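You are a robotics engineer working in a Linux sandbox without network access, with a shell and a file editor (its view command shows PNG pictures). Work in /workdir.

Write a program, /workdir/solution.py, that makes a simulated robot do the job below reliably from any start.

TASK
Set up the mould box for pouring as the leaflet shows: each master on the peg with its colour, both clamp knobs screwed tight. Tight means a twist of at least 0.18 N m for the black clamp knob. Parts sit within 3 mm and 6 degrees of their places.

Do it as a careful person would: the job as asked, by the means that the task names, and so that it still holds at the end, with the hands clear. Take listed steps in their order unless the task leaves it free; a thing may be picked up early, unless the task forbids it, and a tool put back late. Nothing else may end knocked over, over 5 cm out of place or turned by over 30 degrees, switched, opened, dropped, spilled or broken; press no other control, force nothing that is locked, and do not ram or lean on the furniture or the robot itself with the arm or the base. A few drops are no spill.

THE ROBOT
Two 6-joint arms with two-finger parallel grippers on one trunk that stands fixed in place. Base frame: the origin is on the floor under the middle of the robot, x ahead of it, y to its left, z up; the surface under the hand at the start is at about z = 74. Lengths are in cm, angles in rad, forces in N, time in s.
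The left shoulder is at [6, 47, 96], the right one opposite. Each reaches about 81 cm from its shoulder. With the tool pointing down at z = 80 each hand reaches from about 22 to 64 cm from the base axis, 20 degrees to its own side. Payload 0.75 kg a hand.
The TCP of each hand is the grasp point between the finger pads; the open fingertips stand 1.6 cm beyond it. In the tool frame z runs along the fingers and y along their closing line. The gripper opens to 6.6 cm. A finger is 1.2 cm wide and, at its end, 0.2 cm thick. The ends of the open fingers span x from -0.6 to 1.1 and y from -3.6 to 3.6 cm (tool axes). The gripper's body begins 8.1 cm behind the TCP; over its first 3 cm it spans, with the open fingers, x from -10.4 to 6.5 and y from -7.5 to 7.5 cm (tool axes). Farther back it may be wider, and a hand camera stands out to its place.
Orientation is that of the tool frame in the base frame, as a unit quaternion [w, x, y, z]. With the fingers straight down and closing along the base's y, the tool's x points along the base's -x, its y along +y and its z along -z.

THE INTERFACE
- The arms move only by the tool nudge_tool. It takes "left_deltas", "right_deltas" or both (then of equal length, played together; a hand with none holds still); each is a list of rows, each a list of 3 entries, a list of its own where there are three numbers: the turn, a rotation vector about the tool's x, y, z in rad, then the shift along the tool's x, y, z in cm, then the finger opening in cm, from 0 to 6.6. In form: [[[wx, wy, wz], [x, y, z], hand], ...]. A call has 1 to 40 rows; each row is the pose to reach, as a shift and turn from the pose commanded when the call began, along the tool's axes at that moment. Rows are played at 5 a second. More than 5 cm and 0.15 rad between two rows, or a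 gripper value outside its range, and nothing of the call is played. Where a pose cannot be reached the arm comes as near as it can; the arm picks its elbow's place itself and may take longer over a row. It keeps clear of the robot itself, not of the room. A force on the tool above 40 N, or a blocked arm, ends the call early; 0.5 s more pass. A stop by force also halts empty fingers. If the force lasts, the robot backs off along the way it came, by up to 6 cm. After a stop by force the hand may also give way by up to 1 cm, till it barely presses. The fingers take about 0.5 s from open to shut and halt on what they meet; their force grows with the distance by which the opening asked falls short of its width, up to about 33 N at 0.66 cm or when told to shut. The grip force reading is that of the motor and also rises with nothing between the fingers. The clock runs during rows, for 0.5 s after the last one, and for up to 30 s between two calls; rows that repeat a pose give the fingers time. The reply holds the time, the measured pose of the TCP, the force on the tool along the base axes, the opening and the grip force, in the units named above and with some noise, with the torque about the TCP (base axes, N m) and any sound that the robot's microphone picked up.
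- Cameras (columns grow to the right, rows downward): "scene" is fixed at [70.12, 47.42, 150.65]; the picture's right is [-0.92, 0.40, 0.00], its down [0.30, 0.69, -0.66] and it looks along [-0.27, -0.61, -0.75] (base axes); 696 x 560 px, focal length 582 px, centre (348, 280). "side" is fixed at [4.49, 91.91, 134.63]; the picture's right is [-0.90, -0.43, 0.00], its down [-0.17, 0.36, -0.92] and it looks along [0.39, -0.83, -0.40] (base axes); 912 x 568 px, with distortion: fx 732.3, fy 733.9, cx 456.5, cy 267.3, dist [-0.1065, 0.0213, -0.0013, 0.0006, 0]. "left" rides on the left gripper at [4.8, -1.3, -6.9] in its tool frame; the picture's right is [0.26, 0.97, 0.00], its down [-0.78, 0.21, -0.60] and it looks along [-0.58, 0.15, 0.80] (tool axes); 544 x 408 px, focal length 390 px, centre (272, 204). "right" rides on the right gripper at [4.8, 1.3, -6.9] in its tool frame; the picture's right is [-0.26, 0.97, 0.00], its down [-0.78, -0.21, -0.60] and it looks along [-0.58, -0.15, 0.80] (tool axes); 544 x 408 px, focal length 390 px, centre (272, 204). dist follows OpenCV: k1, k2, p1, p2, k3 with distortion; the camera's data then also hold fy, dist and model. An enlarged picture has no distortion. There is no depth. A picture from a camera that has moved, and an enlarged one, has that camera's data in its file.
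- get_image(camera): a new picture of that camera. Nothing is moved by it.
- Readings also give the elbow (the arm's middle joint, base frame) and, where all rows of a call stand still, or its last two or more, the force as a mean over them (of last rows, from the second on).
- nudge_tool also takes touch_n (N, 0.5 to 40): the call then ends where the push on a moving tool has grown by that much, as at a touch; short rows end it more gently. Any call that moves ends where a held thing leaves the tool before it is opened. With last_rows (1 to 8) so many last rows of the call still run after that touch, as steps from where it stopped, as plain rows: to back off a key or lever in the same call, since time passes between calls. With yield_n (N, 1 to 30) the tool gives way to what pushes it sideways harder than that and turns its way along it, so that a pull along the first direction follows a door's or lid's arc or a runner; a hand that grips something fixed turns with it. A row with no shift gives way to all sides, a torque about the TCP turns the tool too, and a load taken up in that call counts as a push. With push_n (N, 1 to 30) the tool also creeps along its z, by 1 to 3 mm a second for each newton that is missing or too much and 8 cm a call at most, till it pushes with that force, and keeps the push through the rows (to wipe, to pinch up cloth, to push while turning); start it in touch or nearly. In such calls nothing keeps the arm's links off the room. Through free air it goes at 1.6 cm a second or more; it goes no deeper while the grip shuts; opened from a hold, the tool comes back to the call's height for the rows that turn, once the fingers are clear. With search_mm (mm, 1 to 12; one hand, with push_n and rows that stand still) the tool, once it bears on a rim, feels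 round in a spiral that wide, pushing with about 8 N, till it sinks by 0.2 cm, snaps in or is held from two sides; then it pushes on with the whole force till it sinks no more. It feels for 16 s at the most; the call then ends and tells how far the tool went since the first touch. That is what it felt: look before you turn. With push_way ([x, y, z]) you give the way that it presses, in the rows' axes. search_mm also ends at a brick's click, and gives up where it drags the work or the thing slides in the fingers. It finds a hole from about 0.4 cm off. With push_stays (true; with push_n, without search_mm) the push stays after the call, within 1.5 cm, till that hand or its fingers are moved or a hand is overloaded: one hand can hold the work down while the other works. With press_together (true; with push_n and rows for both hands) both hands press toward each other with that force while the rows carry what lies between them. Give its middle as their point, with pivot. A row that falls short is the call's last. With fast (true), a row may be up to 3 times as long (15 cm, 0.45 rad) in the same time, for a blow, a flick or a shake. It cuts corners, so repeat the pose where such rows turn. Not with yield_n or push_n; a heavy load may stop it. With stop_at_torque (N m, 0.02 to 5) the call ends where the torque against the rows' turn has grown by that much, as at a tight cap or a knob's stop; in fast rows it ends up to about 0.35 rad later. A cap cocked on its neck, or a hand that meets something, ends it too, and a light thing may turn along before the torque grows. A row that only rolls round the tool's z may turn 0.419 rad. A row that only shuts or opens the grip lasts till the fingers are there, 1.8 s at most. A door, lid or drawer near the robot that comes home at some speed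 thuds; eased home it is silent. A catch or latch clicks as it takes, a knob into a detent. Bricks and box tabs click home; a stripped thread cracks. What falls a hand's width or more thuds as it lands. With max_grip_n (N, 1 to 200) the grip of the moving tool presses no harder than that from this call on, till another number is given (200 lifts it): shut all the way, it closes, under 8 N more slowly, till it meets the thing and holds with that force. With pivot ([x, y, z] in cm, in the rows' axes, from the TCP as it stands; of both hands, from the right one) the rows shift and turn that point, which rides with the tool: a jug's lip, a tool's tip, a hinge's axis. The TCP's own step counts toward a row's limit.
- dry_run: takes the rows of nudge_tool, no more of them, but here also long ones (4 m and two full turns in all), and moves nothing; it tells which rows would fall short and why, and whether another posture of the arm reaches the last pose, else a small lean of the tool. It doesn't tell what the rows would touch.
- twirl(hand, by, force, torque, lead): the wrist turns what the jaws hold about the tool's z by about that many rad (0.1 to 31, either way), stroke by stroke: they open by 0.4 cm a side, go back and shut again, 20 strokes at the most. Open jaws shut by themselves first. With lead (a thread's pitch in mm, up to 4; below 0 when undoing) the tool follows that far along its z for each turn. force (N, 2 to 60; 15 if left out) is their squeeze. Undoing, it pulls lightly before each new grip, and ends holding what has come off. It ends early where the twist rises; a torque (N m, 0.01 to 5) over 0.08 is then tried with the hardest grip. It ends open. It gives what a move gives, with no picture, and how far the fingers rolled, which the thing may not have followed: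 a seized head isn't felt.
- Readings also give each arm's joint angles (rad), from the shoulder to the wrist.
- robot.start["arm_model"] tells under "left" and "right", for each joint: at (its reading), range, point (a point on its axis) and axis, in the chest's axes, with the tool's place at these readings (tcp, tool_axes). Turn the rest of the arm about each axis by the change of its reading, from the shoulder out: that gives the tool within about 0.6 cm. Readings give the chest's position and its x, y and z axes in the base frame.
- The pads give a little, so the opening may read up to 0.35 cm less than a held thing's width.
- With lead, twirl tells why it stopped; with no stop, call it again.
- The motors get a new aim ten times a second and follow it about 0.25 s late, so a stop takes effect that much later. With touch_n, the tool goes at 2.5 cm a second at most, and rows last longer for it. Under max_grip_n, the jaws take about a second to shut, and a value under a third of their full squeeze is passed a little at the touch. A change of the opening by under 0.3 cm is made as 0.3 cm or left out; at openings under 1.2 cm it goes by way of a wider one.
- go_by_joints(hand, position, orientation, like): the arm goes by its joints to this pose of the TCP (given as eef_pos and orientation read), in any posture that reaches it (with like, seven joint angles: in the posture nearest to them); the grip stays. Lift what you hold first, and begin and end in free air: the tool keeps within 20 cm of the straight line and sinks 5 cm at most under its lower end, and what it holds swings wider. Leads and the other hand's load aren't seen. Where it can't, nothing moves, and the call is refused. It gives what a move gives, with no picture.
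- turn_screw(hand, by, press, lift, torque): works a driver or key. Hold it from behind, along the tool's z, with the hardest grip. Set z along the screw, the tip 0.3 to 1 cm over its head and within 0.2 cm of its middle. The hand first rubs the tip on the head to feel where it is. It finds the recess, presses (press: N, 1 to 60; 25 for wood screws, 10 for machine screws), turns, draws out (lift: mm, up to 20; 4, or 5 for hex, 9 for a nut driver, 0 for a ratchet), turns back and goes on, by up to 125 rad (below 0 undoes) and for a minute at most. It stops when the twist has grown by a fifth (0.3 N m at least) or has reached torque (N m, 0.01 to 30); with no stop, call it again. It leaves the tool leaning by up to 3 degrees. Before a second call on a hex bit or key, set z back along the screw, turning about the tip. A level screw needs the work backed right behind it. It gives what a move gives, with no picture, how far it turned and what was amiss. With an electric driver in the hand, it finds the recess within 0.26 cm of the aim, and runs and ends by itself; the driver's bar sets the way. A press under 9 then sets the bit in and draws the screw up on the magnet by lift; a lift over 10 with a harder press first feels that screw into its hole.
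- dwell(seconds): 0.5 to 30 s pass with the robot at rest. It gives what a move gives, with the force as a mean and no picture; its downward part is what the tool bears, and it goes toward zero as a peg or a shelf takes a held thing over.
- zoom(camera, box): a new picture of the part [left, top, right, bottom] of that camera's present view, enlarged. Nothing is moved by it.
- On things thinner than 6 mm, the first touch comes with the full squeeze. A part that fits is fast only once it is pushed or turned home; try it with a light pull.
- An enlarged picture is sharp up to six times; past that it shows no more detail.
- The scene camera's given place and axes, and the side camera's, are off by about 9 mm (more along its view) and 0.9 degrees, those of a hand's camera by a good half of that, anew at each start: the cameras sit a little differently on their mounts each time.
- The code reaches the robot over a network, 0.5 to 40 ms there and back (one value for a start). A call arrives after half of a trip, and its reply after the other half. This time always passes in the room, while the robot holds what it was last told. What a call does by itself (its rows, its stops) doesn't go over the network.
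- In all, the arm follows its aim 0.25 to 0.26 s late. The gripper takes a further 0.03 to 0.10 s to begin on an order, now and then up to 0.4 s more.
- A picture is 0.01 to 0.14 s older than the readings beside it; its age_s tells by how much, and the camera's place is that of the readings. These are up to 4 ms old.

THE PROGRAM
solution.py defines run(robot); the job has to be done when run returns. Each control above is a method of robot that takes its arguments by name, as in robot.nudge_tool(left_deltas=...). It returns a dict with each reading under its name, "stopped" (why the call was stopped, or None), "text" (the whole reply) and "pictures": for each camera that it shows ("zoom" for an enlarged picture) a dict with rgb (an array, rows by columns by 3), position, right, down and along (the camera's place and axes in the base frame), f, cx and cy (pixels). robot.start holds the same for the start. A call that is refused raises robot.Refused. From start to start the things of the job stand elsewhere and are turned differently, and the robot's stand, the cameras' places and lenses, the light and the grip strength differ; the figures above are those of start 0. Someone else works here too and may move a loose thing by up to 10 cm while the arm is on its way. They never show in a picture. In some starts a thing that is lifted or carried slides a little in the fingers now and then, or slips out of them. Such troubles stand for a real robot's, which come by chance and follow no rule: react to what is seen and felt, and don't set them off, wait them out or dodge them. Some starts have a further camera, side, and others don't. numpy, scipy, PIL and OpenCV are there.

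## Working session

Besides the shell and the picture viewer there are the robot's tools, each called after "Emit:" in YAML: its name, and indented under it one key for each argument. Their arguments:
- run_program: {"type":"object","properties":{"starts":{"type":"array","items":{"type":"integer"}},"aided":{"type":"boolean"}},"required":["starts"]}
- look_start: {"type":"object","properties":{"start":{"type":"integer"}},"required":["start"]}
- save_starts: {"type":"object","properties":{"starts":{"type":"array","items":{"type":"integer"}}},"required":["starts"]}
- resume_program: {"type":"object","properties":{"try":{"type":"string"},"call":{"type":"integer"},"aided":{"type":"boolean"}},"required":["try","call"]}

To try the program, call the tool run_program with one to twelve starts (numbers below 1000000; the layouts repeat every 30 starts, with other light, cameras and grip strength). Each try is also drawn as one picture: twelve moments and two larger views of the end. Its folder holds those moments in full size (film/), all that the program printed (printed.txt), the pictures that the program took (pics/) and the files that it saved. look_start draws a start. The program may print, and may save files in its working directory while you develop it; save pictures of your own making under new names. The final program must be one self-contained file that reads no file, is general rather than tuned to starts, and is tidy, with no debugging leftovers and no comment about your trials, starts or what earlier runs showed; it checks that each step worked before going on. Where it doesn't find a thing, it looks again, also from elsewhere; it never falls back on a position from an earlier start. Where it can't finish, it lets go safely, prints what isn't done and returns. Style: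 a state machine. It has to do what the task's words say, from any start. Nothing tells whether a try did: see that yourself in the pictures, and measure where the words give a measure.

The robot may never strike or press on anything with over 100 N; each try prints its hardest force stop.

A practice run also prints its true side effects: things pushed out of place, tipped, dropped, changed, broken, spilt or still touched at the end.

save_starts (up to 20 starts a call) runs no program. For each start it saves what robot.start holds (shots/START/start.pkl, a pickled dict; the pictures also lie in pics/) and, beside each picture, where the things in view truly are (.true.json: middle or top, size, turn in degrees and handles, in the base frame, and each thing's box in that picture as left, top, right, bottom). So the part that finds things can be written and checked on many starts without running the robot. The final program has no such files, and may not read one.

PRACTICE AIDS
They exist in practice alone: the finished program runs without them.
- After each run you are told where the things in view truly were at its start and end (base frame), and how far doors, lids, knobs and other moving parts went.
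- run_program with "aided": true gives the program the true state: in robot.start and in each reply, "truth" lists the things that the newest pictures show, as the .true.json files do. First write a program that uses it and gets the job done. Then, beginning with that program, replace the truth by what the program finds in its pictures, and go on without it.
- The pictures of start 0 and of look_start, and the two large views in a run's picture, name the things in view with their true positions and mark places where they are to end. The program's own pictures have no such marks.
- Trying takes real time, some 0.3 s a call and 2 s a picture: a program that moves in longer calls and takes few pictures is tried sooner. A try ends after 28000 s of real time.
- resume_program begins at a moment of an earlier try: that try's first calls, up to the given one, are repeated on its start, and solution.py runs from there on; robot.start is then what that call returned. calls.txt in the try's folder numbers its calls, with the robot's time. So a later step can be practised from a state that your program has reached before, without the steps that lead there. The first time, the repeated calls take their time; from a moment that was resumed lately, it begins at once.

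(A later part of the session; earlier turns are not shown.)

```bash
cd /workdir; cat dev/p4_arm.py dev/p5_grasp.py
```

```text
# ---------------------------------------------------------------- arms

class Chain:
    """Kinematics of one arm's six joints."""

    MOVING = [0, 1, 3, 4, 5, 6]
    HAND, SPAN = 20.0, 59.4

    def __init__(self, model, chest):
        self.rest = np.array(model['at'])[self.MOVING]
        self.low, self.high = np.array(model['range'])[self.MOVING].T
        self.points = apply(chest, np.array(model['point'])[self.MOVING])
        self.axes = unit(np.array(model['axis'])[self.MOVING]) @ chest[:3, :3].T
        self.tool = chest @ pose(model['tcp'], Rotation.from_matrix(np.array(model['tool_axes']).T).as_matrix())
        self.shoulder = self.points[1]
        self.sense = np.sign(self.axes[5] @ self.tool[:3, 2])

    def forward(self, q):
        """The tool's pose and its Jacobian."""
        T, points, axes = np.eye(4), [], []
        for point, axis, angle in zip(self.points, self.axes, q - self.rest):
            points.append(apply(T, point))
            axes.append(T[:3, :3] @ axis)
            R = turn(axis * angle)
            T = T @ pose(point - R @ point, R)
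        T = T @ self.tool
        return T, np.c_[np.cross(axes, T[:3, 3] - points), axes].T

    def near(self, T, q):
        """Joint angles for a pose, by Newton's method from q."""
        for _ in range(20):
            X, J = self.forward(q)
            step = np.linalg.solve(J, offset(T, X))
            q = q + step * min(1, 0.5 / (np.abs(step).max() + 1e-12))
            if np.abs(step).max() < 1e-5:
                break
        return q

    def stretch(self, T):
        """Distance from the shoulder to the wrist."""
        return norm(T[:3, 3] - self.HAND * T[:3, 2] - self.shoulder)

    def strain(self, T):
        """A cost that grows as the arm nears its full stretch."""
        return max(self.stretch(T) - 56, 0) ** 2 / 6

    def solve(self, T):
        """Joint angles for a pose with the elbow up and the wrist bent down, or None if it is out of reach."""
        if not 24 < self.stretch(T) < self.SPAN:
            return None
        way = T[:3, 3] - self.HAND * T[:3, 2] - self.shoulder
        home = self.points[4] - self.shoulder
        waist = wrap(np.arctan2(way[1], way[0]) - np.arctan2(home[1], home[0])) * np.sign(self.axes[0, 2])
        q = np.array([self.rest[0] + waist, 0.6, 1.2, 0.0, 1.3, 0.0])
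        X, J = self.forward(q)
        roll = J[3:, 5]
        q[5] = np.arctan2(np.cross(X[:3, 1], T[:3, 1]) @ roll, X[:3, 1] @ T[:3, 1])
        q = self.near(T, q)
        q[5] = wrap(q[5])
        fits = np.abs(offset(T, self.forward(q)[0])).max() < 1e-3 and q[4] > 0.25 and abs(q[3]) < 1.4
        return q if fits and (q > self.low + 0.05).all() and (q < self.high - 0.05).all() else None


class Setback(Exception):
    """A move or a look that did not go as planned."""


class Arm:
    """Moves one arm, making up for the friction in its joints, and takes its pictures."""

    SLACK = np.array([0.16, 0.75, 0.36, 0.22, 0.3, 0.22]) * DEG

    def __init__(self, robot, side):
        self.robot, self.side, self.sign = robot, side, 1 if side == 'left' else -1
        chest = pose(robot.start['chest position'], np.array(robot.start['chest axes']).T)
        self.chain = Chain(robot.start['arm_model'][side], chest)
        self.frame = self.focal = None
        self.mount = nominal_mount(side)
        self.zero = np.zeros(6)
        self.lag = np.zeros(6)
        self.skew = np.zeros(3)
        self.opening = 6.6
        self.read(robot.start)

    def read(self, reply):
        w, x, y, z = reply[self.side + '_orientation']
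        T = pose(reply[self.side + '_eef_pos'], Rotation.from_quat([x, y, z, w]).as_matrix())
        self.q = self.chain.near(T, np.array(reply[self.side + '_joint angles'])[Chain.MOVING])
        self.width = reply[self.side + '_gripper_width']
        self.stopped = reply.get('stopped')
        self.blocked = 'as far as the arm can' in reply.get('text', '')
        self.reply = reply

    @property
    def T(self):
        """Where the tool truly is."""
        return self.chain.forward(self.q + self.zero)[0]

    def joints(self, T):
        q = self.chain.solve(T)
        if q is None:
            raise Setback('a pose is out of reach')
        return q - self.zero

    def within(self, T):
        """The pose, drawn toward the shoulder as far as needed to be in reach."""
        for _ in range(60):
            if self.chain.stretch(T) < Chain.SPAN - 0.05:
                break
            T = shifted(T, 0.3 * unit((self.chain.shoulder - T[:3, 3]) * [1, 1, 0]))
        return T

    def aimed(self, point, T, distance):
        """The tool, turned like T, where its camera sees a point that far off between the open fingers."""
        eye = self.mount[:3, 3]
        return shifted(T, point - apply(T, eye + distance * unit([-4.8, -eye[1], 9.5])))

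    def play(self, aims, opening=None, pressing=False, **options):
        """Commands these joint angles, one row each. lag is how far the command leads the joints."""
        self.opening = self.opening if opening is None else float(np.clip(opening, 0, 6.6))
        aims = list(self.spaced([self.q + self.lag, *aims]))
        for first in range(0, len(aims), 40):
            part = aims[first:first + 40]
            origin = inverse(self.chain.forward(self.q + self.lag)[0])
            steps = [origin @ self.chain.forward(aim)[0] for aim in part]
            rows = [[rotvec(S[:3, :3]).tolist(), S[:3, 3].tolist(), self.opening] for S in steps]
            self.read(self.robot.nudge_tool(**{self.side + '_deltas': rows}, **options))
            self.lag = part[-1] - self.q
            if self.stopped:
                self.lag = np.zeros(6)
                if 'torque' in self.stopped:
                    return
                raise Setback(self.stopped)
            if self.blocked or not pressing:
                self.lag = np.clip(self.lag, -1.2 * self.SLACK, 1.2 * self.SLACK)

    def spaced(self, aims):
        """All but the first of these joint angles, with more in between where a step is too long for a row."""
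        for a, b in zip(aims, aims[1:]):
            d = offset(self.chain.forward(b)[0], self.chain.forward(a)[0])
            count = int(max(norm(d[:3]) / 4.6, norm(d[3:]) / 0.14)) + 1
            yield from np.linspace(a, b, count + 1)[1:]

    def follow(self, path, opening=None, **options):
        """Goes through these joint angles, each command leading by the joint's slack."""
        aims, last, lag = [], self.q, self.lag
        for q in path:
            way = np.clip((q - last) / (0.3 * self.SLACK), -1, 1)
            lag = np.clip(lag + np.abs(way) * (np.sign(way) * 0.9 * self.SLACK - lag), -self.SLACK, self.SLACK)
            aims.append(q + lag)
            last = q
        self.play(aims, opening, **options)

    def line(self, *poses, speed=3.0):
        """Joint angles along straight lines through these poses; speed is in cm a row."""
        path, q, T = [], self.q + self.zero, self.T
        for goal in poses:
            if self.chain.stretch(goal) > Chain.SPAN + 0.7:
                raise Setback('a pose is out of reach')
            d = offset(goal, T)
            count = int(max(norm(d[:3]) / speed, norm(d[3:]) / (0.035 * speed))) + 1
            for k in range(1, count + 1):
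                q = self.chain.near(moved(T, d * k / count), q)
                path.append(q - self.zero)
            T = goal
        return path

    def move(self, *poses, speed=3.0, opening=None, **options):
        self.follow(self.line(*poses, speed=speed), opening, **options)

    def swing(self, T, opening=None, speed=3.6):
        """Goes to a pose by the joints, starting and ending gently."""
        way = self.joints(T) - self.q
        poses = [self.chain.forward(self.q + way * s)[0] for s in np.linspace(0, 1, 13)]
        steps = np.array([offset(a, b) for a, b in zip(poses, poses[1:])])
        count = int(12 * max(np.linalg.norm(steps[:, :3], axis=1).max() / speed,
                             np.linalg.norm(steps[:, 3:], axis=1).max() / 0.125)) + 1
        pace = np.r_[0.5, np.ones(count), 0.6, 0.25] if count > 2 else np.ones(count)
        self.follow([self.q + way * s for s in np.cumsum(pace) / pace.sum()], opening)
        if norm(offset(T, self.T)[:3]) > 3:
            raise Setback('the arm fell short')

    def settle(self, T, tolerance=0.12, tries=4):
        for _ in range(tries):
            d = offset(T, self.T)
            if norm(d[:3]) < tolerance and norm(d[3:]) < 0.7 * DEG:
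                return
            self.move(T)

    def grip(self, opening, **options):
        self.play([self.q + self.lag], opening, pressing=True, **options)

    def drag(self, T):
        """Draws a gripped thing over the table to a pose of the tool."""
        aim = T
        for _ in range(3):
            self.move(aim, speed=1.2, pressing=True)
            short = offset(T, self.T) * [1, 1, 0, 0, 0, 1]
            note('dragged', po(self.T, T), self.reply[self.side + '_force'])  #D
            if norm(short[:2]) < 0.6 and abs(short[5]) < 0.08:
                break
            aim = moved(aim, 0.6 * np.clip(short, [-3, -3, 0, 0, 0, -0.2], [3, 3, 0, 0, 0, 0.2]))
        self.slacken()

    def slacken(self):
        """Takes back the command to where the joints are, so that the hand stays put when it lets go."""
        self.play([self.q + self.lag / 2, self.q])

    def trim(self, held, goal, play, half, tries=14):
        """Lines a held part up, so that lowering the shoulder alone takes it to its goal within the given play.

        The turn about the upright counts by what it shifts at the distance half from the part's middle.
        """
        weight = np.zeros((4, 6))
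        weight[:2, :3] = goal[:3, :2].T / np.array(play)[:, None]
        weight[2, 2], weight[3, 5] = 1000, half / play[1]
        for attempt in range(tries):
            X, J = self.chain.forward(self.q + self.zero)
            part = X @ held
            J[:3] += np.cross(J[3:].T, part[:3, 3] - X[:3, 3]).T
            J, error = weight @ J, weight @ offset(goal, part)
            left = error - J[:, 1] * error[2] / J[2, 1]
            if np.hypot(left[0], abs(left[1]) + abs(left[3])) < 0.6:
                break
            # The waist moves smoothly and the wrist in jerks, so the wrist is used only where needed.
            for joints in ([0, 1], [0, 1, 4], [0, 1, 5], [0, 1, 4, 5]):
                need = np.zeros(6)
                need[joints] = np.linalg.lstsq(J[:, joints], error, rcond=None)[0]
                left = error - J @ need
                if np.hypot(left[0], abs(left[1]) + abs(left[3])) < 0.45:
                    break
            need[1] = 0
            way = np.sign(need)
            lead = np.maximum(way * self.lag + np.minimum(np.abs(need), 0.12 * DEG), np.abs(need) + 0.7 * self.SLACK)
            self.play([self.q + np.where(np.abs(need) > 0.015 * DEG, way * lead, 0.5 * self.lag)], pressing=True)
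        note('trim', attempt, left)  #D

    def lower(self, depth, rows=3):
        """Lowers the tool by the shoulder alone; the other joints stay stuck."""
        lever = self.chain.forward(self.q)[1][2, 1]
        step = np.array([0, 1, 0, 0, 0, 0]) * (-depth / lever)
        lag = np.where(step != 0, np.sign(step) * self.SLACK, 0.3 * self.lag)
        self.play([self.q + lag + step * k / rows for k in range(1, rows + 1)], pressing=True)

    def roll(self, angle):
        """Turns the tool about its own axis; the other joints stay stuck."""
        count = int(abs(angle) / 0.41) + 1
        rows = [[[0, 0, angle * k / count], [0, 0, 0], self.opening] for k in range(1, count + 1)]
        aim = self.q + self.lag + np.array([0, 0, 0, 0, 0, self.chain.sense * angle])
        self.read(self.robot.nudge_tool(**{self.side + '_deltas': rows}))
        self.lag = np.zeros(6) if self.stopped or self.blocked else aim - self.q
        if self.stopped:
            raise Setback(self.stopped)

    @property
    def rolled(self):
        """How far the tool is turned clockwise from the middle of its range."""
        return self.chain.sense * self.q[5]

    @property
    def twist(self):
        """The torque that resists a clockwise turn of the tool."""
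        return -float(np.dot(self.reply[self.side + '_ft_torque'], self.chain.forward(self.q)[0][:3, 2]))

    @property
    def bearing(self):
        """The upward force on the tool."""
        return self.reply[self.side + '_force'][2]

    def look(self, point=None, zoom=1.0):
        """A picture of the hand's camera, enlarged round a point if one is given."""
        if point is None:
            picture = self.robot.get_image(camera=self.side)['pictures'][self.side]
        else:
            size = self.frame
            P = apply(inverse(self.T @ self.mount), point)
            middle = np.clip(size / 2 + self.focal * P[:2] / P[2], size / zoom / 2, size - size / zoom / 2)
            box = np.r_[middle - size / zoom / 2, middle + size / zoom / 2]
            picture = self.robot.zoom(camera=self.side, box=box.tolist())['pictures']['zoom']
        return View(picture, self.T @ self.mount, [(finger_solids(self.width), self.T)])

    def preview(self, T, opening):
        """What the camera would frame with the tool at T."""
        blank = dict(rgb=np.zeros((*self.frame[::-1], 3)), f=self.focal, cx=self.frame[0] / 2, cy=self.frame[1] / 2)
        return View(blank, T @ self.mount, [(finger_solids(opening), T)])

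    def find_mount(self):
        """Finds where the camera sits on the hand, from the outline of the open fingers."""
        view = self.look()
        self.frame, self.focal = view.size, view.f
        view.T, view.fixed = nominal_mount(self.side), []
        fingers = finger_solids(self.width)
        starts = [pose((x, y, z)) for x in (-0.6, 0, 0.6) for y in (-0.25, 0.25) for z in (-0.8, 0, 0.8)]
        fit = best_of(Fit(view, fingers, np.eye(4), [0.5, 0.5, 0.6, 0.006, 0.006, 0.006], (), (30, 14, 6, 3), T) for T in starts)
        self.mount = inverse(fit.T) @ view.T
        note('mount', self.side, offset(fit.T, np.eye(4)), fit.support)  #D
        return fit.support > 0.9


class Calibration:
    """Kalman filter for the zero errors of both arms' joints and the base's place (x, y, yaw)."""

    SLOTS = {'left': slice(0, 6), 'right': slice(6, 12)}

    def __init__(self, arms):
        self.arms = arms
        self.x, self.P = np.zeros(15), np.eye(15)
        for side, arm in arms.items():
            # The errors turn the hand by degrees but shift its fingertips by millimetres only.
            reach = arm.chain.forward(np.array([arm.chain.rest[0], 0.6, 1.2, 0.0, 1.3, 0.0]))[1][:3] / 0.6
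            spread = np.diag(1 / (np.array([2, 1, 1.5, 4, 3, 3]) * DEG) ** 2)
            self.P[self.SLOTS[side], self.SLOTS[side]] = np.linalg.inv(spread + reach.T @ reach)

    def forget_base(self):
        self.P[12:], self.P[:, 12:] = 0, 0
        self.P[12:, 12:] = np.eye(3)

    def learn(self, arm, fit):
        """Takes in a sight of the base from where the arm stands, and returns the base's pose."""
        seen = inverse(arm.T) @ fit.T
        if self.P[12, 12] > 0.9:
            self.x[12:] = *fit.T[:2, 3], yaw_of(fit.T)

        def miss(x):
            return offset(arm.chain.forward(arm.q + x[self.SLOTS[arm.side]])[0] @ seen, flat(x[12], x[13], PLATE, x[14]))

        r = miss(self.x)
        H = np.array([(miss(self.x + 1e-4 * e) - r) / 1e-4 for e in np.eye(15)]).T
        noise = 25 * np.linalg.inv(fit.information) + np.diag(np.r_[0.05, 0.05, 0.05, 0.002, 0.002, 0.002] ** 2)
        S = H @ self.P @ H.T + noise
        note('learn', arm.side, r * [1, 1, 1, 57, 57, 57], 'chi', r @ np.linalg.solve(S, r))  #D
        gain = self.P @ H.T @ np.linalg.inv(S)
        self.x -= gain @ r
        self.P -= gain @ H @ self.P
        for side, each in self.arms.items():
            each.zero = self.x[self.SLOTS[side]].copy()
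        return flat(self.x[12], self.x[13], PLATE, self.x[14])




# ---------------------------------------------------------------- parts and grasps

DOWN = pose(R=np.diag([-1.0, 1.0, -1.0]))
TIP = np.array([0.35, 0.0, 1.6])
ROUND = np.arange(24) * 15 * DEG

Kind = collections.namedtuple('Kind', 'width grip entry half play drop turns')
Kind.__doc__ = """width, grip: opening and squeeze of the fingers on the part; entry: its rise above the seat where it
meets its guide; half: how far from its middle the guides are; play: how far off it still enters, along and across; drop: how far it may slide home by itself;
turns: the turns about the upright that leave it the same."""

KINDS = {
    'grey master': Kind(2.35, 200, PEG_TOP, 0, (0.12, 0.12), 0, ROUND),
    'yellow master': Kind(2.25, 200, PEG_TOP, 0, (0.12, 0.12), 0, ROUND),
    'red master': Kind(2.28, 200, PEG_TOP, 0, (0.12, 0.12), 0, ROUND),
    'long wall': Kind(0.5, 200, POST_TOP, 5.3, (0.11, 0.075), 2.0, (0, np.pi)),
    'short wall': Kind(0.5, 200, POST_TOP, 3.1, (0.11, 0.075), 2.0, (0, np.pi)),
    'cross': Kind(5.0, 200, ROD_TOP - WALL_TOP, ROD_X, (0.09, 0.09), 0, (0, np.pi)),
    'knob': Kind(2.9, 200, ROD_TOP - CROSS_TOP, 0, (0.1, 0.1), 0, ROUND),
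    'cup': Kind(4.2, 10, 1.17, 0, (0.12, 0.12), 0, ROUND),
}

# The leaflet's steps: which part goes where in the base's frame.
STEPS = [
    ('grey master', flat(-PEG_X, 0, 0)), ('yellow master', flat(PEG_X, 0, 0)), ('red master', flat(0, 0, 0)),
    ('long wall', flat(0, LONG_SLOT, 0)), ('long wall', flat(0, -LONG_SLOT, 0)),
    ('short wall', flat(SHORT_SLOT, 0, 0, np.pi / 2)), ('short wall', flat(-SHORT_SLOT, 0, 0, np.pi / 2)),
    ('cross', flat(0, 0, WALL_TOP)),
    ('knob', flat(ROD_X, 0, CROSS_TOP)), ('knob', flat(-ROD_X, 0, CROSS_TOP)),
    ('cup', flat(0, 0, CROSS_TOP - 1.17)),
]
CROSS_STEP = 7


def tool(p=(0, 0, 0), yaw=0.0, pitch=0.0, roll=0.0, deeper=0.0):
    """The tool with its fingertips at p, or that much deeper along the fingers."""
    lean = pose(R=turn([roll, 0, 0]) @ turn([0, -pitch, 0]))
    return flat(*p, yaw) @ lean @ DOWN @ pose(deeper * UP - TIP)


def back(T, distance):
    return T @ pose(-distance * UP)


def fits_grip(kind, width):
    """Whether shut fingers that read this opening have such a part between them."""
    return width > 0.12 and abs(width + 0.1 - KINDS[kind].width) < 0.5


def gape(kind, leaning):
    """How wide to open the fingers for a part that is to be leaned so."""
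    return KINDS[kind].width + 1.6 + 8 * abs(leaning[1, 2])


def hand(T, opening):
    return finger_solids(round(min(opening, 6.6), 1)) + HAND_BODY, T


def lowest(bodies):
    return min((solid.points @ T[2, :3]).min() + T[2, 3] for solids, T in bodies for solid in solids)


@functools.lru_cache(maxsize=None)
def grasps(kind):
    """Ways to hold a part: (cost, the tool's pose in the part's frame)."""
    if 'master' in kind:
        height = 1.4 if 'yellow' in kind else 0.95
        return [(abs(pitch) / 10, tool((0, 0, height), yaw, pitch * DEG, deeper=0.35))
                for yaw in ROUND for pitch in (0, 12, -12, 25, -25)]
    if 'wall' in kind:
        return [(abs(pitch) / 12 + abs(x) / (2.5 if 'long' in kind else 1) + (2.2 - depth), tool((x, 0, WALL_TOP - depth), yaw, pitch * DEG))
                for yaw in (0, np.pi) for pitch in (0, 12, -12, 24, -24) for x in (0, 1.3, -1.3) for depth in (2.2, 1.5)]
    if kind == 'cross':
        # In two opposite inner corners, so that it hangs in balance.
        return [(abs(pitch) / 8, tool((0, 0, 0.78), yaw * DEG, pitch * DEG, deeper=1.05))
                for yaw in (41.4, -41.4, 138.6, -138.6) for pitch in (0, 6, -6, 12, -12, 18, -18, 25, -25)]
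    if kind == 'knob':
        return [(0, tool((0, 0, 0.35), yaw + np.pi / 2)) for yaw in ROUND[::4]]
    return [(abs(pitch) / 10, tool((0, 0, 3.0), yaw, pitch * DEG, deeper=0.7)) for yaw in ROUND for pitch in (0, 12, -12, 25, -25)]
```

```bash
cd /workdir; cat dev/p5b_find.py dev/p6_job.py
```

```text
# ---------------------------------------------------------------- finding things

LOOK_ALIKE = {'grey master': 'knob', 'knob': 'grey master'}
TRAY_SPOTS = [(56, -27), (56, -43), (56, -12), (56, 12), (56, 27), (56, 40)]
SPOTS = [(56, -9), (56, 9), (56, 27), (56, -27), (56, -45), (56, 45), (38, -18), (38, 18), (36, 0), (36, -38), (36, 38),
         (24, -16), (24, 16), (45, -58), (45, 58)]


def middle(kind):
    return np.array([0, 0, max(s.high[2] for s in SHAPES[kind]) / 2])


def spread_of(kind, T, shift, rise, tilt, spin, leaning=0.05):
    """Covariance of a part's pose; a round part has no spin to find, and a standing wall may lean."""
    axis = np.outer(T[:3, 2], T[:3, 2])
    spin = spin if KINDS[kind].half or kind == 'knob' else 1e-3
    P = np.diag(np.square([shift, shift, rise, 0, 0, 0]))
    P[3:, 3:] = tilt ** 2 * (np.eye(3) - axis) + spin ** 2 * axis
    if 'wall' in kind:
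        P[3:, 3:] += leaning ** 2 * np.outer(T[:3, 0], T[:3, 0])
    return P


def search(view, kind, point, radius, others):
    """The best fit of a part that stands near a point, or None if none is convincing."""
    solids, fits = SHAPES[kind], []
    guess = flat(*point[:2], TRAY + 0.9 * (kind == 'cross'))
    period = np.pi if KINDS[kind].half else np.pi / 3 if kind == 'knob' else 0.1
    for start in sweep(view, solids, guess, radius, np.arange(0, period - 0.01, np.pi / 18), 2, 0.3):
        fit = Fit(view, solids, start, spread_of(kind, start, 1, 0.5, 0.02, 0.2), others, (12, 6, 3, 3))
        if fit.support < 0.68 or fit.count < 15:
            continue
        plain, colour = filling(view, solids, fit.T, others)
        ends = [fit.hits[side * fit.points[:, 0] > solids[0].high[0] - 0.05] for side in (-1, 1) if KINDS[kind].half]
        whole = all(len(hits) < 4 or hits.mean() > 0.4 for hits in ends)
        note('  search', kind, pr(fit.T)[[0, 1, 2, 5]], fit.support, fit.count, plain, colour, whole)  #D
        if whole and plain > 0.85 and colour > 0.25 and clearance([(solids, fit.T)], others) > -0.4:
            fits.append(fit)
    return best_of(fits)


def search_base(view, solids, point, others=()):
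    """The best fit of the base anywhere near a point, or None."""
    spread = [1, 1, 1, 0.03, 0.03, 0.1]
    starts = sweep(view, solids, flat(*point[:2], PLATE), 13, np.arange(24) * np.pi / 24, 4)
    best = max((Fit(view, solids, T, spread, others) for T in starts), key=lambda f: f.support * min(f.count, 150), default=None)
    if best is None:
        return None
    # Only the pegs' colours tell one end from the other.
    ends = view.project(apply(best.T, [(x + np.cos(a), np.sin(a), 0.1) for x in (PEG_X, -PEG_X) for a in ROUND]))[0]
    x, y = np.clip(ends.round().astype(int), 0, view.size - 1).T
    yellow = view.coloured('yellow')[y, x].reshape(2, -1).mean(1)
    note('  search base', pr(best.T), best.support, best.count, yellow)  #D
    if abs(yellow[0] - yellow[1]) < 0.15:
        return None
    best = Fit(view, solids, best.T @ flat(0, 0, 0, np.pi * (yellow[1] > yellow[0])), spread, others)
    return best if best.support > 0.7 and best.count > 100 else None


# ---------------------------------------------------------------- the workbench

CRUISE = 84.5
BASE = SHAPES['base']
PLATFORM = [block('black', (-30, 17), (-70, 70), (TABLE, 83.3)), block('black', (-30, 9.6), (-70, 70), (83.3, 110))], np.eye(4)


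class Thing:
    """A part, its pose as last seen and, while it is held, its arm and its pose in the tool frame."""

    def __init__(self, kind, T):
        self.kind, self.T = kind, T
        self.arm = self.held = self.taken_from = None
        self.placed = False
        self.turned = 0.0

    @property
    def body(self):
        return SHAPES[self.kind], self.arm.T @ self.held if self.arm else self.T


class Bench:
    """What is known of the things on the table, and the looks, plans and moves that the states are made of."""

    def __init__(self, robot):
        self.arms = {side: Arm(robot, side) for side in ('left', 'right')}
        self.calibration = Calibration(self.arms)
        self.base, self.base_known = None, False
        self.loose = []
        self.done = set()
        self.step = self.thing = self.seat = self.rise = None
        self.missed = []

    def other(self, arm):
        return self.arms['left' if arm.side == 'right' else 'right']

    def load(self, arm):
        return self.thing if self.thing and self.thing.arm is arm else None

    def holds(self):
        return fits_grip(self.thing.kind, self.thing.arm.width)

    def missing(self):
        """The kinds of part that are still to be fitted and whose place is not known."""
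        wanted = collections.Counter(kind for k, (kind, _) in enumerate(STEPS) if k not in self.done)
        return list(wanted - collections.Counter(t.kind for t in self.loose))

    def box(self, B=None):
        """The base and the parts that are in place."""
        B = self.base if B is None else B
        return [(BASE, B)] + [(SHAPES[STEPS[k][0]], B @ STEPS[k][1]) for k in sorted(self.done)]

    def assembly(self):
        """The base and the parts in place as one body."""
        return BASE + [solid.moved(STEPS[k][1], 0.2) for k in sorted(self.done) for solid in SHAPES[STEPS[k][0]]]

    def around(self, thing=None):
        """Everything known but this part."""
        return [t.body for t in self.loose if t is not thing] + self.box() + [PLATFORM]

    def goal(self, rise, aside=(0, 0)):
        """The tool's pose for the held part that far over its seat."""
        return self.base @ self.seat @ pose([*aside, rise]) @ inverse(self.thing.held)

    def progress(self):
        """The current part's pose relative to its seat."""
        return inverse(self.base @ self.seat) @ self.thing.body[1]

    def heights(self):
        """How far each end of the current part is above its seat."""
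        half = KINDS[self.thing.kind].half
        return apply(self.progress(), [(-half, 0, 0), (half, 0, 0)])[:, 2]

    def misfit(self, B):
        """How far the base at B is outside the room in which the coming steps can be done; below zero inside it."""
        xs = apply(B, BASE[0].points)[:, 0]
        excess = [16 - xs.min(), xs.max() - 44]
        for k in set(range(len(STEPS) if CROSS_STEP in self.done else CROSS_STEP + 1)) - self.done:
            kind, seat = STEPS[k]
            T = tool(apply(B @ seat, 3 * UP))
            excess.append(self.arms['left' if k < CROSS_STEP else 'right'].chain.stretch(T) - 58)
            if kind == 'knob':
                excess.append(21.5 - T[0, 3])  # the rolling hand needs this room before the robot
        return max(excess)

    # ------------------------------------------------------------ moving about

    def raised(self, arm, T):
        """The pose, lifted so that the hand and its load pass over everything on the table."""
        thing = self.load(arm)
        bodies = [hand(T, 6.6)] + ([(SHAPES[thing.kind], T @ thing.held)] if thing else [])
        return arm.within(shifted(T, max(CRUISE - lowest(bodies), 0) * UP))

    def travel(self, arm, T, opening=6.6):
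        start, end = self.raised(arm, arm.T), self.raised(arm, T)
        if start[2, 3] > arm.T[2, 3] + 0.5:
            arm.move(start)
        arm.swing(end, None if self.load(arm) else opening)
        if end[2, 3] > T[2, 3] + 0.1:
            arm.move(T)

    def park(self, arm):
        T = tool((33, 36 * arm.sign, 94))
        if norm(offset(T, arm.T)[:3]) > 3:
            self.travel(arm, T)

    def make_room(self, arm, T):
        """Parks the other arm if it is near the place where this one is to go."""
        other = self.other(arm)
        if arm.sign * (T[1, 3] - other.T[1, 3]) < 22 or arm.sign * T[1, 3] < 4:
            self.park(other)

    def watch(self, worker, part, grasp, distance):
        """Puts the other arm's camera where it best tells what the working hand's camera cannot of a part's pose."""
        arm, working, options = self.other(worker), hand(part[1] @ grasp, 3.0), []
        others, lever = self.around(self.thing), KINDS[self.thing.kind].half
        known = 0.5 * promise(worker.preview(working[1], KINDS[self.thing.kind].width), *part, others)
        known += np.diag(1 / np.square([0.4, 0.4, 0.4, 0.04, 0.04, 0.04]))
        for yaw, pitch in itertools.product((0.7, 1.0, 1.3, 1.6, 1.9, 2.2, 2.5), (0.35, 0.55)):
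            T = arm.aimed(self.focus(part[1]), tool(yaw=-arm.sign * yaw, pitch=pitch), distance)
            own = hand(T, 6.6)
            if (arm.chain.solve(T) is not None and lowest([own]) > CRUISE and T[0, 3] > 18
                    and clearance([own], [working, PLATFORM]) > 2.9):
                doubt = np.diag(np.linalg.inv(known + promise(arm.preview(T, 6.6), *part, others + [working])))
                options.append((doubt[:3].sum() + lever ** 2 * doubt[3:].sum() / 2, T))
        if not options:
            raise Setback('no place to watch the base from')
        note('watch', np.sqrt([o[0] for o in options]))  #D
        T = min(options, key=lambda o: o[0])[1]
        if norm(offset(T, arm.T)) > 1:
            if worker.sign * (worker.T[1, 3] - self.base[1, 3]) < 4:
                self.park(worker)
            self.travel(arm, T)

    def focus(self, T):
        """The point to aim at so that both the base and a part at T are in view."""
        return 0.6 * self.base[:3, 3] + 0.4 * T[:3, 3] + 2 * UP

    # ------------------------------------------------------------ seeing

    def overlook(self, point, distance=38):
        """A picture of the table round a point, by the arm that is better placed."""
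        options, point = [], np.r_[point[:2], TABLE + 1]
        for arm, share, pitch in itertools.product(self.arms.values(), (0.5, 1, 0), (0, 0.2, -0.2, 0.4, -0.4, -0.6)):
            way = point - arm.chain.shoulder
            T = arm.aimed(point, tool(yaw=share * np.arctan2(way[1], way[0]), pitch=pitch), distance)
            if T[0, 3] > 22 and arm.chain.solve(T) is not None:
                options.append((norm(way) / 15 + abs(pitch) + abs(share - 0.5) + arm.chain.strain(T), arm, T))
        if not options:
            return None
        _, arm, T = min(options, key=lambda o: o[0])
        self.make_room(arm, T)
        self.travel(arm, T)
        return arm.look()

    def fit_base(self, view, others=()):
        """The base's fit in a picture, at or round its last known place; None if it isn't there."""
        solids, spread, others = self.assembly(), [1, 1, 1, 0.03, 0.03, 0.1], [*others, PLATFORM]
        fit = Fit(view, solids, self.base, spread, others)
        if fit.support < 0.75:
            starts = sweep(view, solids, self.base, 11, np.arange(-5, 6) * 0.12)
            fit = best_of([fit] + [Fit(view, solids, T, spread, others) for T in starts])
        note('base', fit.support, fit.count, po(fit.T, self.base)); show('base', view, [(solids, fit.T), *others])  #D
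        return fit if fit.support > 0.6 else None

    def see_base(self, view, others=()):
        fit = self.fit_base(view, others)
        if fit is None:
            self.base_known = False
            raise Setback('the base is not where it was')
        return fit

    def learn(self, arm, anew=False):
        """Looks at the base, and learns from it where the base and the hand truly are."""
        if anew:
            self.calibration.forget_base()
        self.base = self.calibration.learn(arm, self.see_base(arm.look()))

    def see(self, arm, thing):
        """Looks at a loose part where it was last seen; tells whether it is still there."""
        view, solids, others = arm.look(), SHAPES[thing.kind], self.around(thing)
        spread = spread_of(thing.kind, thing.T, 1, 0.3, 0.01 if thing.T[2, 2] > 0.98 else 0.1, 0.1)
        fit = Fit(view, solids, thing.T, spread, others)
        if fit.support < 0.7:
            fit = best_of([fit] + [Fit(view, solids, T, spread, others) for T in sweep(view, solids, thing.T, 2.5)])
        note('see', thing.kind, fit.support, fit.count, po(fit.T, thing.T)); show(thing.kind, view, [(solids, fit.T), *others])  #D
        if fit.support > 0.5:
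            thing.T = upright(fit.T, middle(thing.kind))
        return fit.support > 0.5

    def sight(self, arm):
        """Finds the base from both hands at once, and returns both views in the working hand's reckoning.

        The two arms reckon a little differently; skew is that difference as last found.
        """
        watcher, part = self.other(arm), self.thing.body
        far, near = watcher.look(self.focus(part[1]), 1.6), arm.look()
        far.fixed += [hand(arm.T, arm.width)]
        seen = self.see_base(far, [part]).T
        self.base = shifted(seen, arm.skew)
        task = near, self.assembly(), self.base, [0.3, 0.3, 0.3, 0.006, 0.006, 0.006], [part, PLATFORM]
        fit = Fit(*task)
        if fit.support < 0.75:
            fit = best_of([fit] + [Fit(*task, start=shifted(self.base, d)) for d in 0.6 * np.vstack([np.eye(3), -np.eye(3)])])
        if fit.support > 0.55:
            self.base, arm.skew = fit.T, fit.T[:3, 3] - seen[:3, 3]
        note('near base', fit.support, fit.count, po(fit.T, seen))  #D
        far.T = self.base @ inverse(seen) @ far.T
        far.fixed[0] = far.fixed[0][0], self.base @ inverse(seen) @ watcher.T
        return near, far

    def measure(self, arm):
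        """Finds the base and the current part from both hands at once; tells whether the part was seen."""
        thing, views = self.thing, self.sight(arm)
        if thing.placed:
            thing.T = self.base @ self.seat
        (solids, guess), others = thing.body, self.around(thing)
        ray = unit(guess[:3, 3] - views[0].T[:3, 3])

        def attempt(T, tilt):
            spread = spread_of(thing.kind, T, 0.2, 0.2, tilt, 0.1 if thing.kind == 'knob' else 0.02, leaning=0)
            spread[:3, :3] += 0.3 ** 2 * np.outer(ray, ray)
            fits = [fit for fit in (Fit(view, solids, T, spread, others) for view in views) if fit.count >= 8]
            return [fit.support for fit in fits] or [0], fuse([fit for fit in fits if fit.support > 0.5], T, spread)

        supports, T = attempt(guess, 0.02 if KINDS[thing.kind].half else 0.008)
        note('measure', thing.kind, np.array(supports), po(T, guess))  #D
        if min(supports) < 0.7:
            slid = [attempt(start, tilt) for start, tilt in self.mishaps(ray)]
            better, moved_to = max(slid, key=lambda s: np.mean(s[0]))
            note('  slid?', np.array(better), po(moved_to, T))  #D
            if np.mean(better) > np.mean(supports) + 0.08:
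                supports, T = better, moved_to
        for name, view in zip(('near', 'far'), views): show(name, view, [(solids, T), *self.box()], (thing.kind, guess, arm.T))  #D
        if max(supports) > 0.55:
            thing.T, thing.held = T, inverse(arm.T) @ T
        return max(supports) > 0.55

    def mishaps(self, ray):
        """Other poses that the current part may have, each with the spread of its tilt: slid, turned or stuck."""
        thing, T = self.thing, self.thing.body[1]
        poses = [(shifted(T, d * ray), 0.01) for d in (-0.6, 0.6)]
        if thing.arm:
            pad, closing = apply(thing.arm.T, TIP - 0.9 * UP), thing.arm.T[:3, 1]
            return poses + [(pivoted(T, pad, angle * closing), 0.06) for angle in (-0.7, -0.4, -0.17, 0.17, 0.4, 0.7)]
        return poses + [(shifted(T, rise * UP), 0.06) for rise in (0, 0.9, 1.8)]

    # ------------------------------------------------------------ planning

    def seats(self, arm, kind, grasp):
        """Ways to bring a part, held so, to its seat: (cost, the part's pose in the base's frame, rise at release)."""
        found = []
        for yaw in KINDS[kind].turns:
            seat = STEPS[self.step][1] @ flat(0, 0, 0, yaw)
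            T = self.base @ seat @ grasp
            q = arm.chain.solve(shifted(T, (KINDS[kind].entry + 1) * UP))
            if q is None:
                continue
            for rise in np.arange(0, KINDS[kind].drop + 0.1, 0.5):
                body = hand(shifted(T, rise * UP), KINDS[kind].width + 0.7)
                gap = min(clearance([body], self.around(self.thing)), lowest([body]) - PLATE + 0.2)
                if gap > 0.25:
                    blind = 0.0 if KINDS[kind].half else max(-(seat @ grasp)[:2, 0] @ seat[:2, 3], 0) / 4
                    cost = 0.6 * rise + 0.6 / gap + 0.2 * abs(q[5]) + 0.1 * abs(q[5] - arm.q[5]) + blind + arm.chain.strain(T)
                    found.append((cost, seat, rise))
                    break
        return found

    def plan(self, thing, leans=(0, 4, 7.5)):
        """The best arm and grasp for a part, and how to lean it in its slot (a pose in its own frame), or None.

        For the current step's part, the grasp has to suit the seat too.
        """
        kind, options, plans, seating = KINDS[thing.kind], [], [], {}
        leans = {sign * lean for lean in leans for sign in (-1, 1)} if 'wall' in thing.kind else {0}
        for arm, (cost, grasp), lean in itertools.product(self.arms.values(), grasps(thing.kind), leans):
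            leaning = pivoted(np.eye(4), 0.5 * UP, [lean * DEG, 0, 0])
            T = thing.T @ leaning @ grasp
            if T[2, 2] < -0.5 and arm.chain.stretch(shifted(T, 5 * UP)) < Chain.SPAN - 0.2:
                tried = sum(norm(offset(T, X) * [0.2, 0.2, 0.2, 1, 1, 1]) < 0.4 for X in self.missed)
                options.append((cost + abs(lean) / 4 + arm.chain.strain(T) + 2 * tried, arm, grasp, leaning))
        for cost, arm, grasp, leaning in sorted(options, key=lambda o: o[0]):
            if plans and cost + 1 > min(p[0] for p in plans):
                break
            T = thing.T @ leaning @ grasp
            q = arm.chain.solve(T)
            if q is None or lowest([hand(T, 6.6)]) < TABLE + 0.05:
                continue
            gap = clearance([hand(back(T, d), gape(thing.kind, leaning)) for d in (0, 3)], self.around(thing))
            if gap > 0.2:
                alike = arm.side, *(grasp if kind.half else grasp[2]).round(2).flat
                if alike not in seating:
                    seats = self.seats(arm, thing.kind, grasp) if thing is self.thing else [(0,)]
                    seating[alike] = min((s[0] for s in seats), default=None)
                if seating[alike] is not None:
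                    plans.append((cost + 0.6 / gap + 0.3 * abs(q[5]) + seating[alike], arm, grasp, leaning))
        return min(plans, key=lambda p: p[0])[1:] if plans else None

    def handles(self):
        """Ways to take hold of the box: (cost, the tool's pose in the base's frame, the opening, what is in the way)."""
        around = self.around()
        for sx, sy, k, pitch in itertools.product((-1, 1), (-1, 1), range(4), (0, 0.2, -0.2, 0.4, -0.4, 0.6, -0.6)):
            yield 3 * abs(pitch), tool((5.9 * sx, 3.68 * sy, 2.6), k * np.pi / 2, pitch), 1.85, around
        for kind, seat in (STEPS[k] for k in self.done if KINDS[STEPS[k][0]].half):
            others = [(solids, T) for solids, T in around if not np.allclose(T, self.base @ seat)]
            for cost, grasp in grasps(kind):
                yield 1 + cost, seat @ grasp, KINDS[kind].width, others

    def plan_drag(self):
        """An empty hand, its grasp on the box, the fingers' opening on it, and the shift toward the best place."""
        B, options = self.base, []
        ways = [np.array([x - B[0, 3], y - B[1, 3], 0]) for x in np.arange(26, 33, 0.5) for y in range(-14, 10)]
        way = min(ways, key=lambda d: max(self.misfit(shifted(B, d)), -2) + 0.02 * norm(d))
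        if way[0] < -5:
            way[1] = 0  # straight out from between the trays first
        for cost, grasp, width, others in self.handles():
            T = B @ grasp
            if clearance([hand(T, width + 1.4)], others) < 0.25:
                continue
            # A grip bears little torque about the upright, so it should lead the middle of the base.
            lever = apply(T, TIP) - B[:3, 3]
            cost += 0.5 * abs(np.cross(lever, unit(way))[2]) - 0.25 * lever @ unit(way)
            for arm in self.arms.values():
                if self.load(arm) or arm.chain.solve(shifted(T, 5 * UP)) is None:
                    continue
                for share in (1, 0.75, 0.5, 0.25):
                    end = shifted(T, share * way)
                    if arm.chain.solve(shifted(end, 5 * UP)) is not None and clearance([hand(end, width + 1.4)], [PLATFORM]) > 0.5:
                        strain = arm.chain.strain(T) + arm.chain.strain(end) + 0.2 * abs(arm.chain.solve(shifted(end, 5 * UP))[5])
                        options.append((cost + strain / 2 - 8 * share, arm, grasp, width, share * way))
                        break
        if not options:
            raise Setback('no grasp on the base')
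        return min(options, key=lambda o: o[0])[1:]
```

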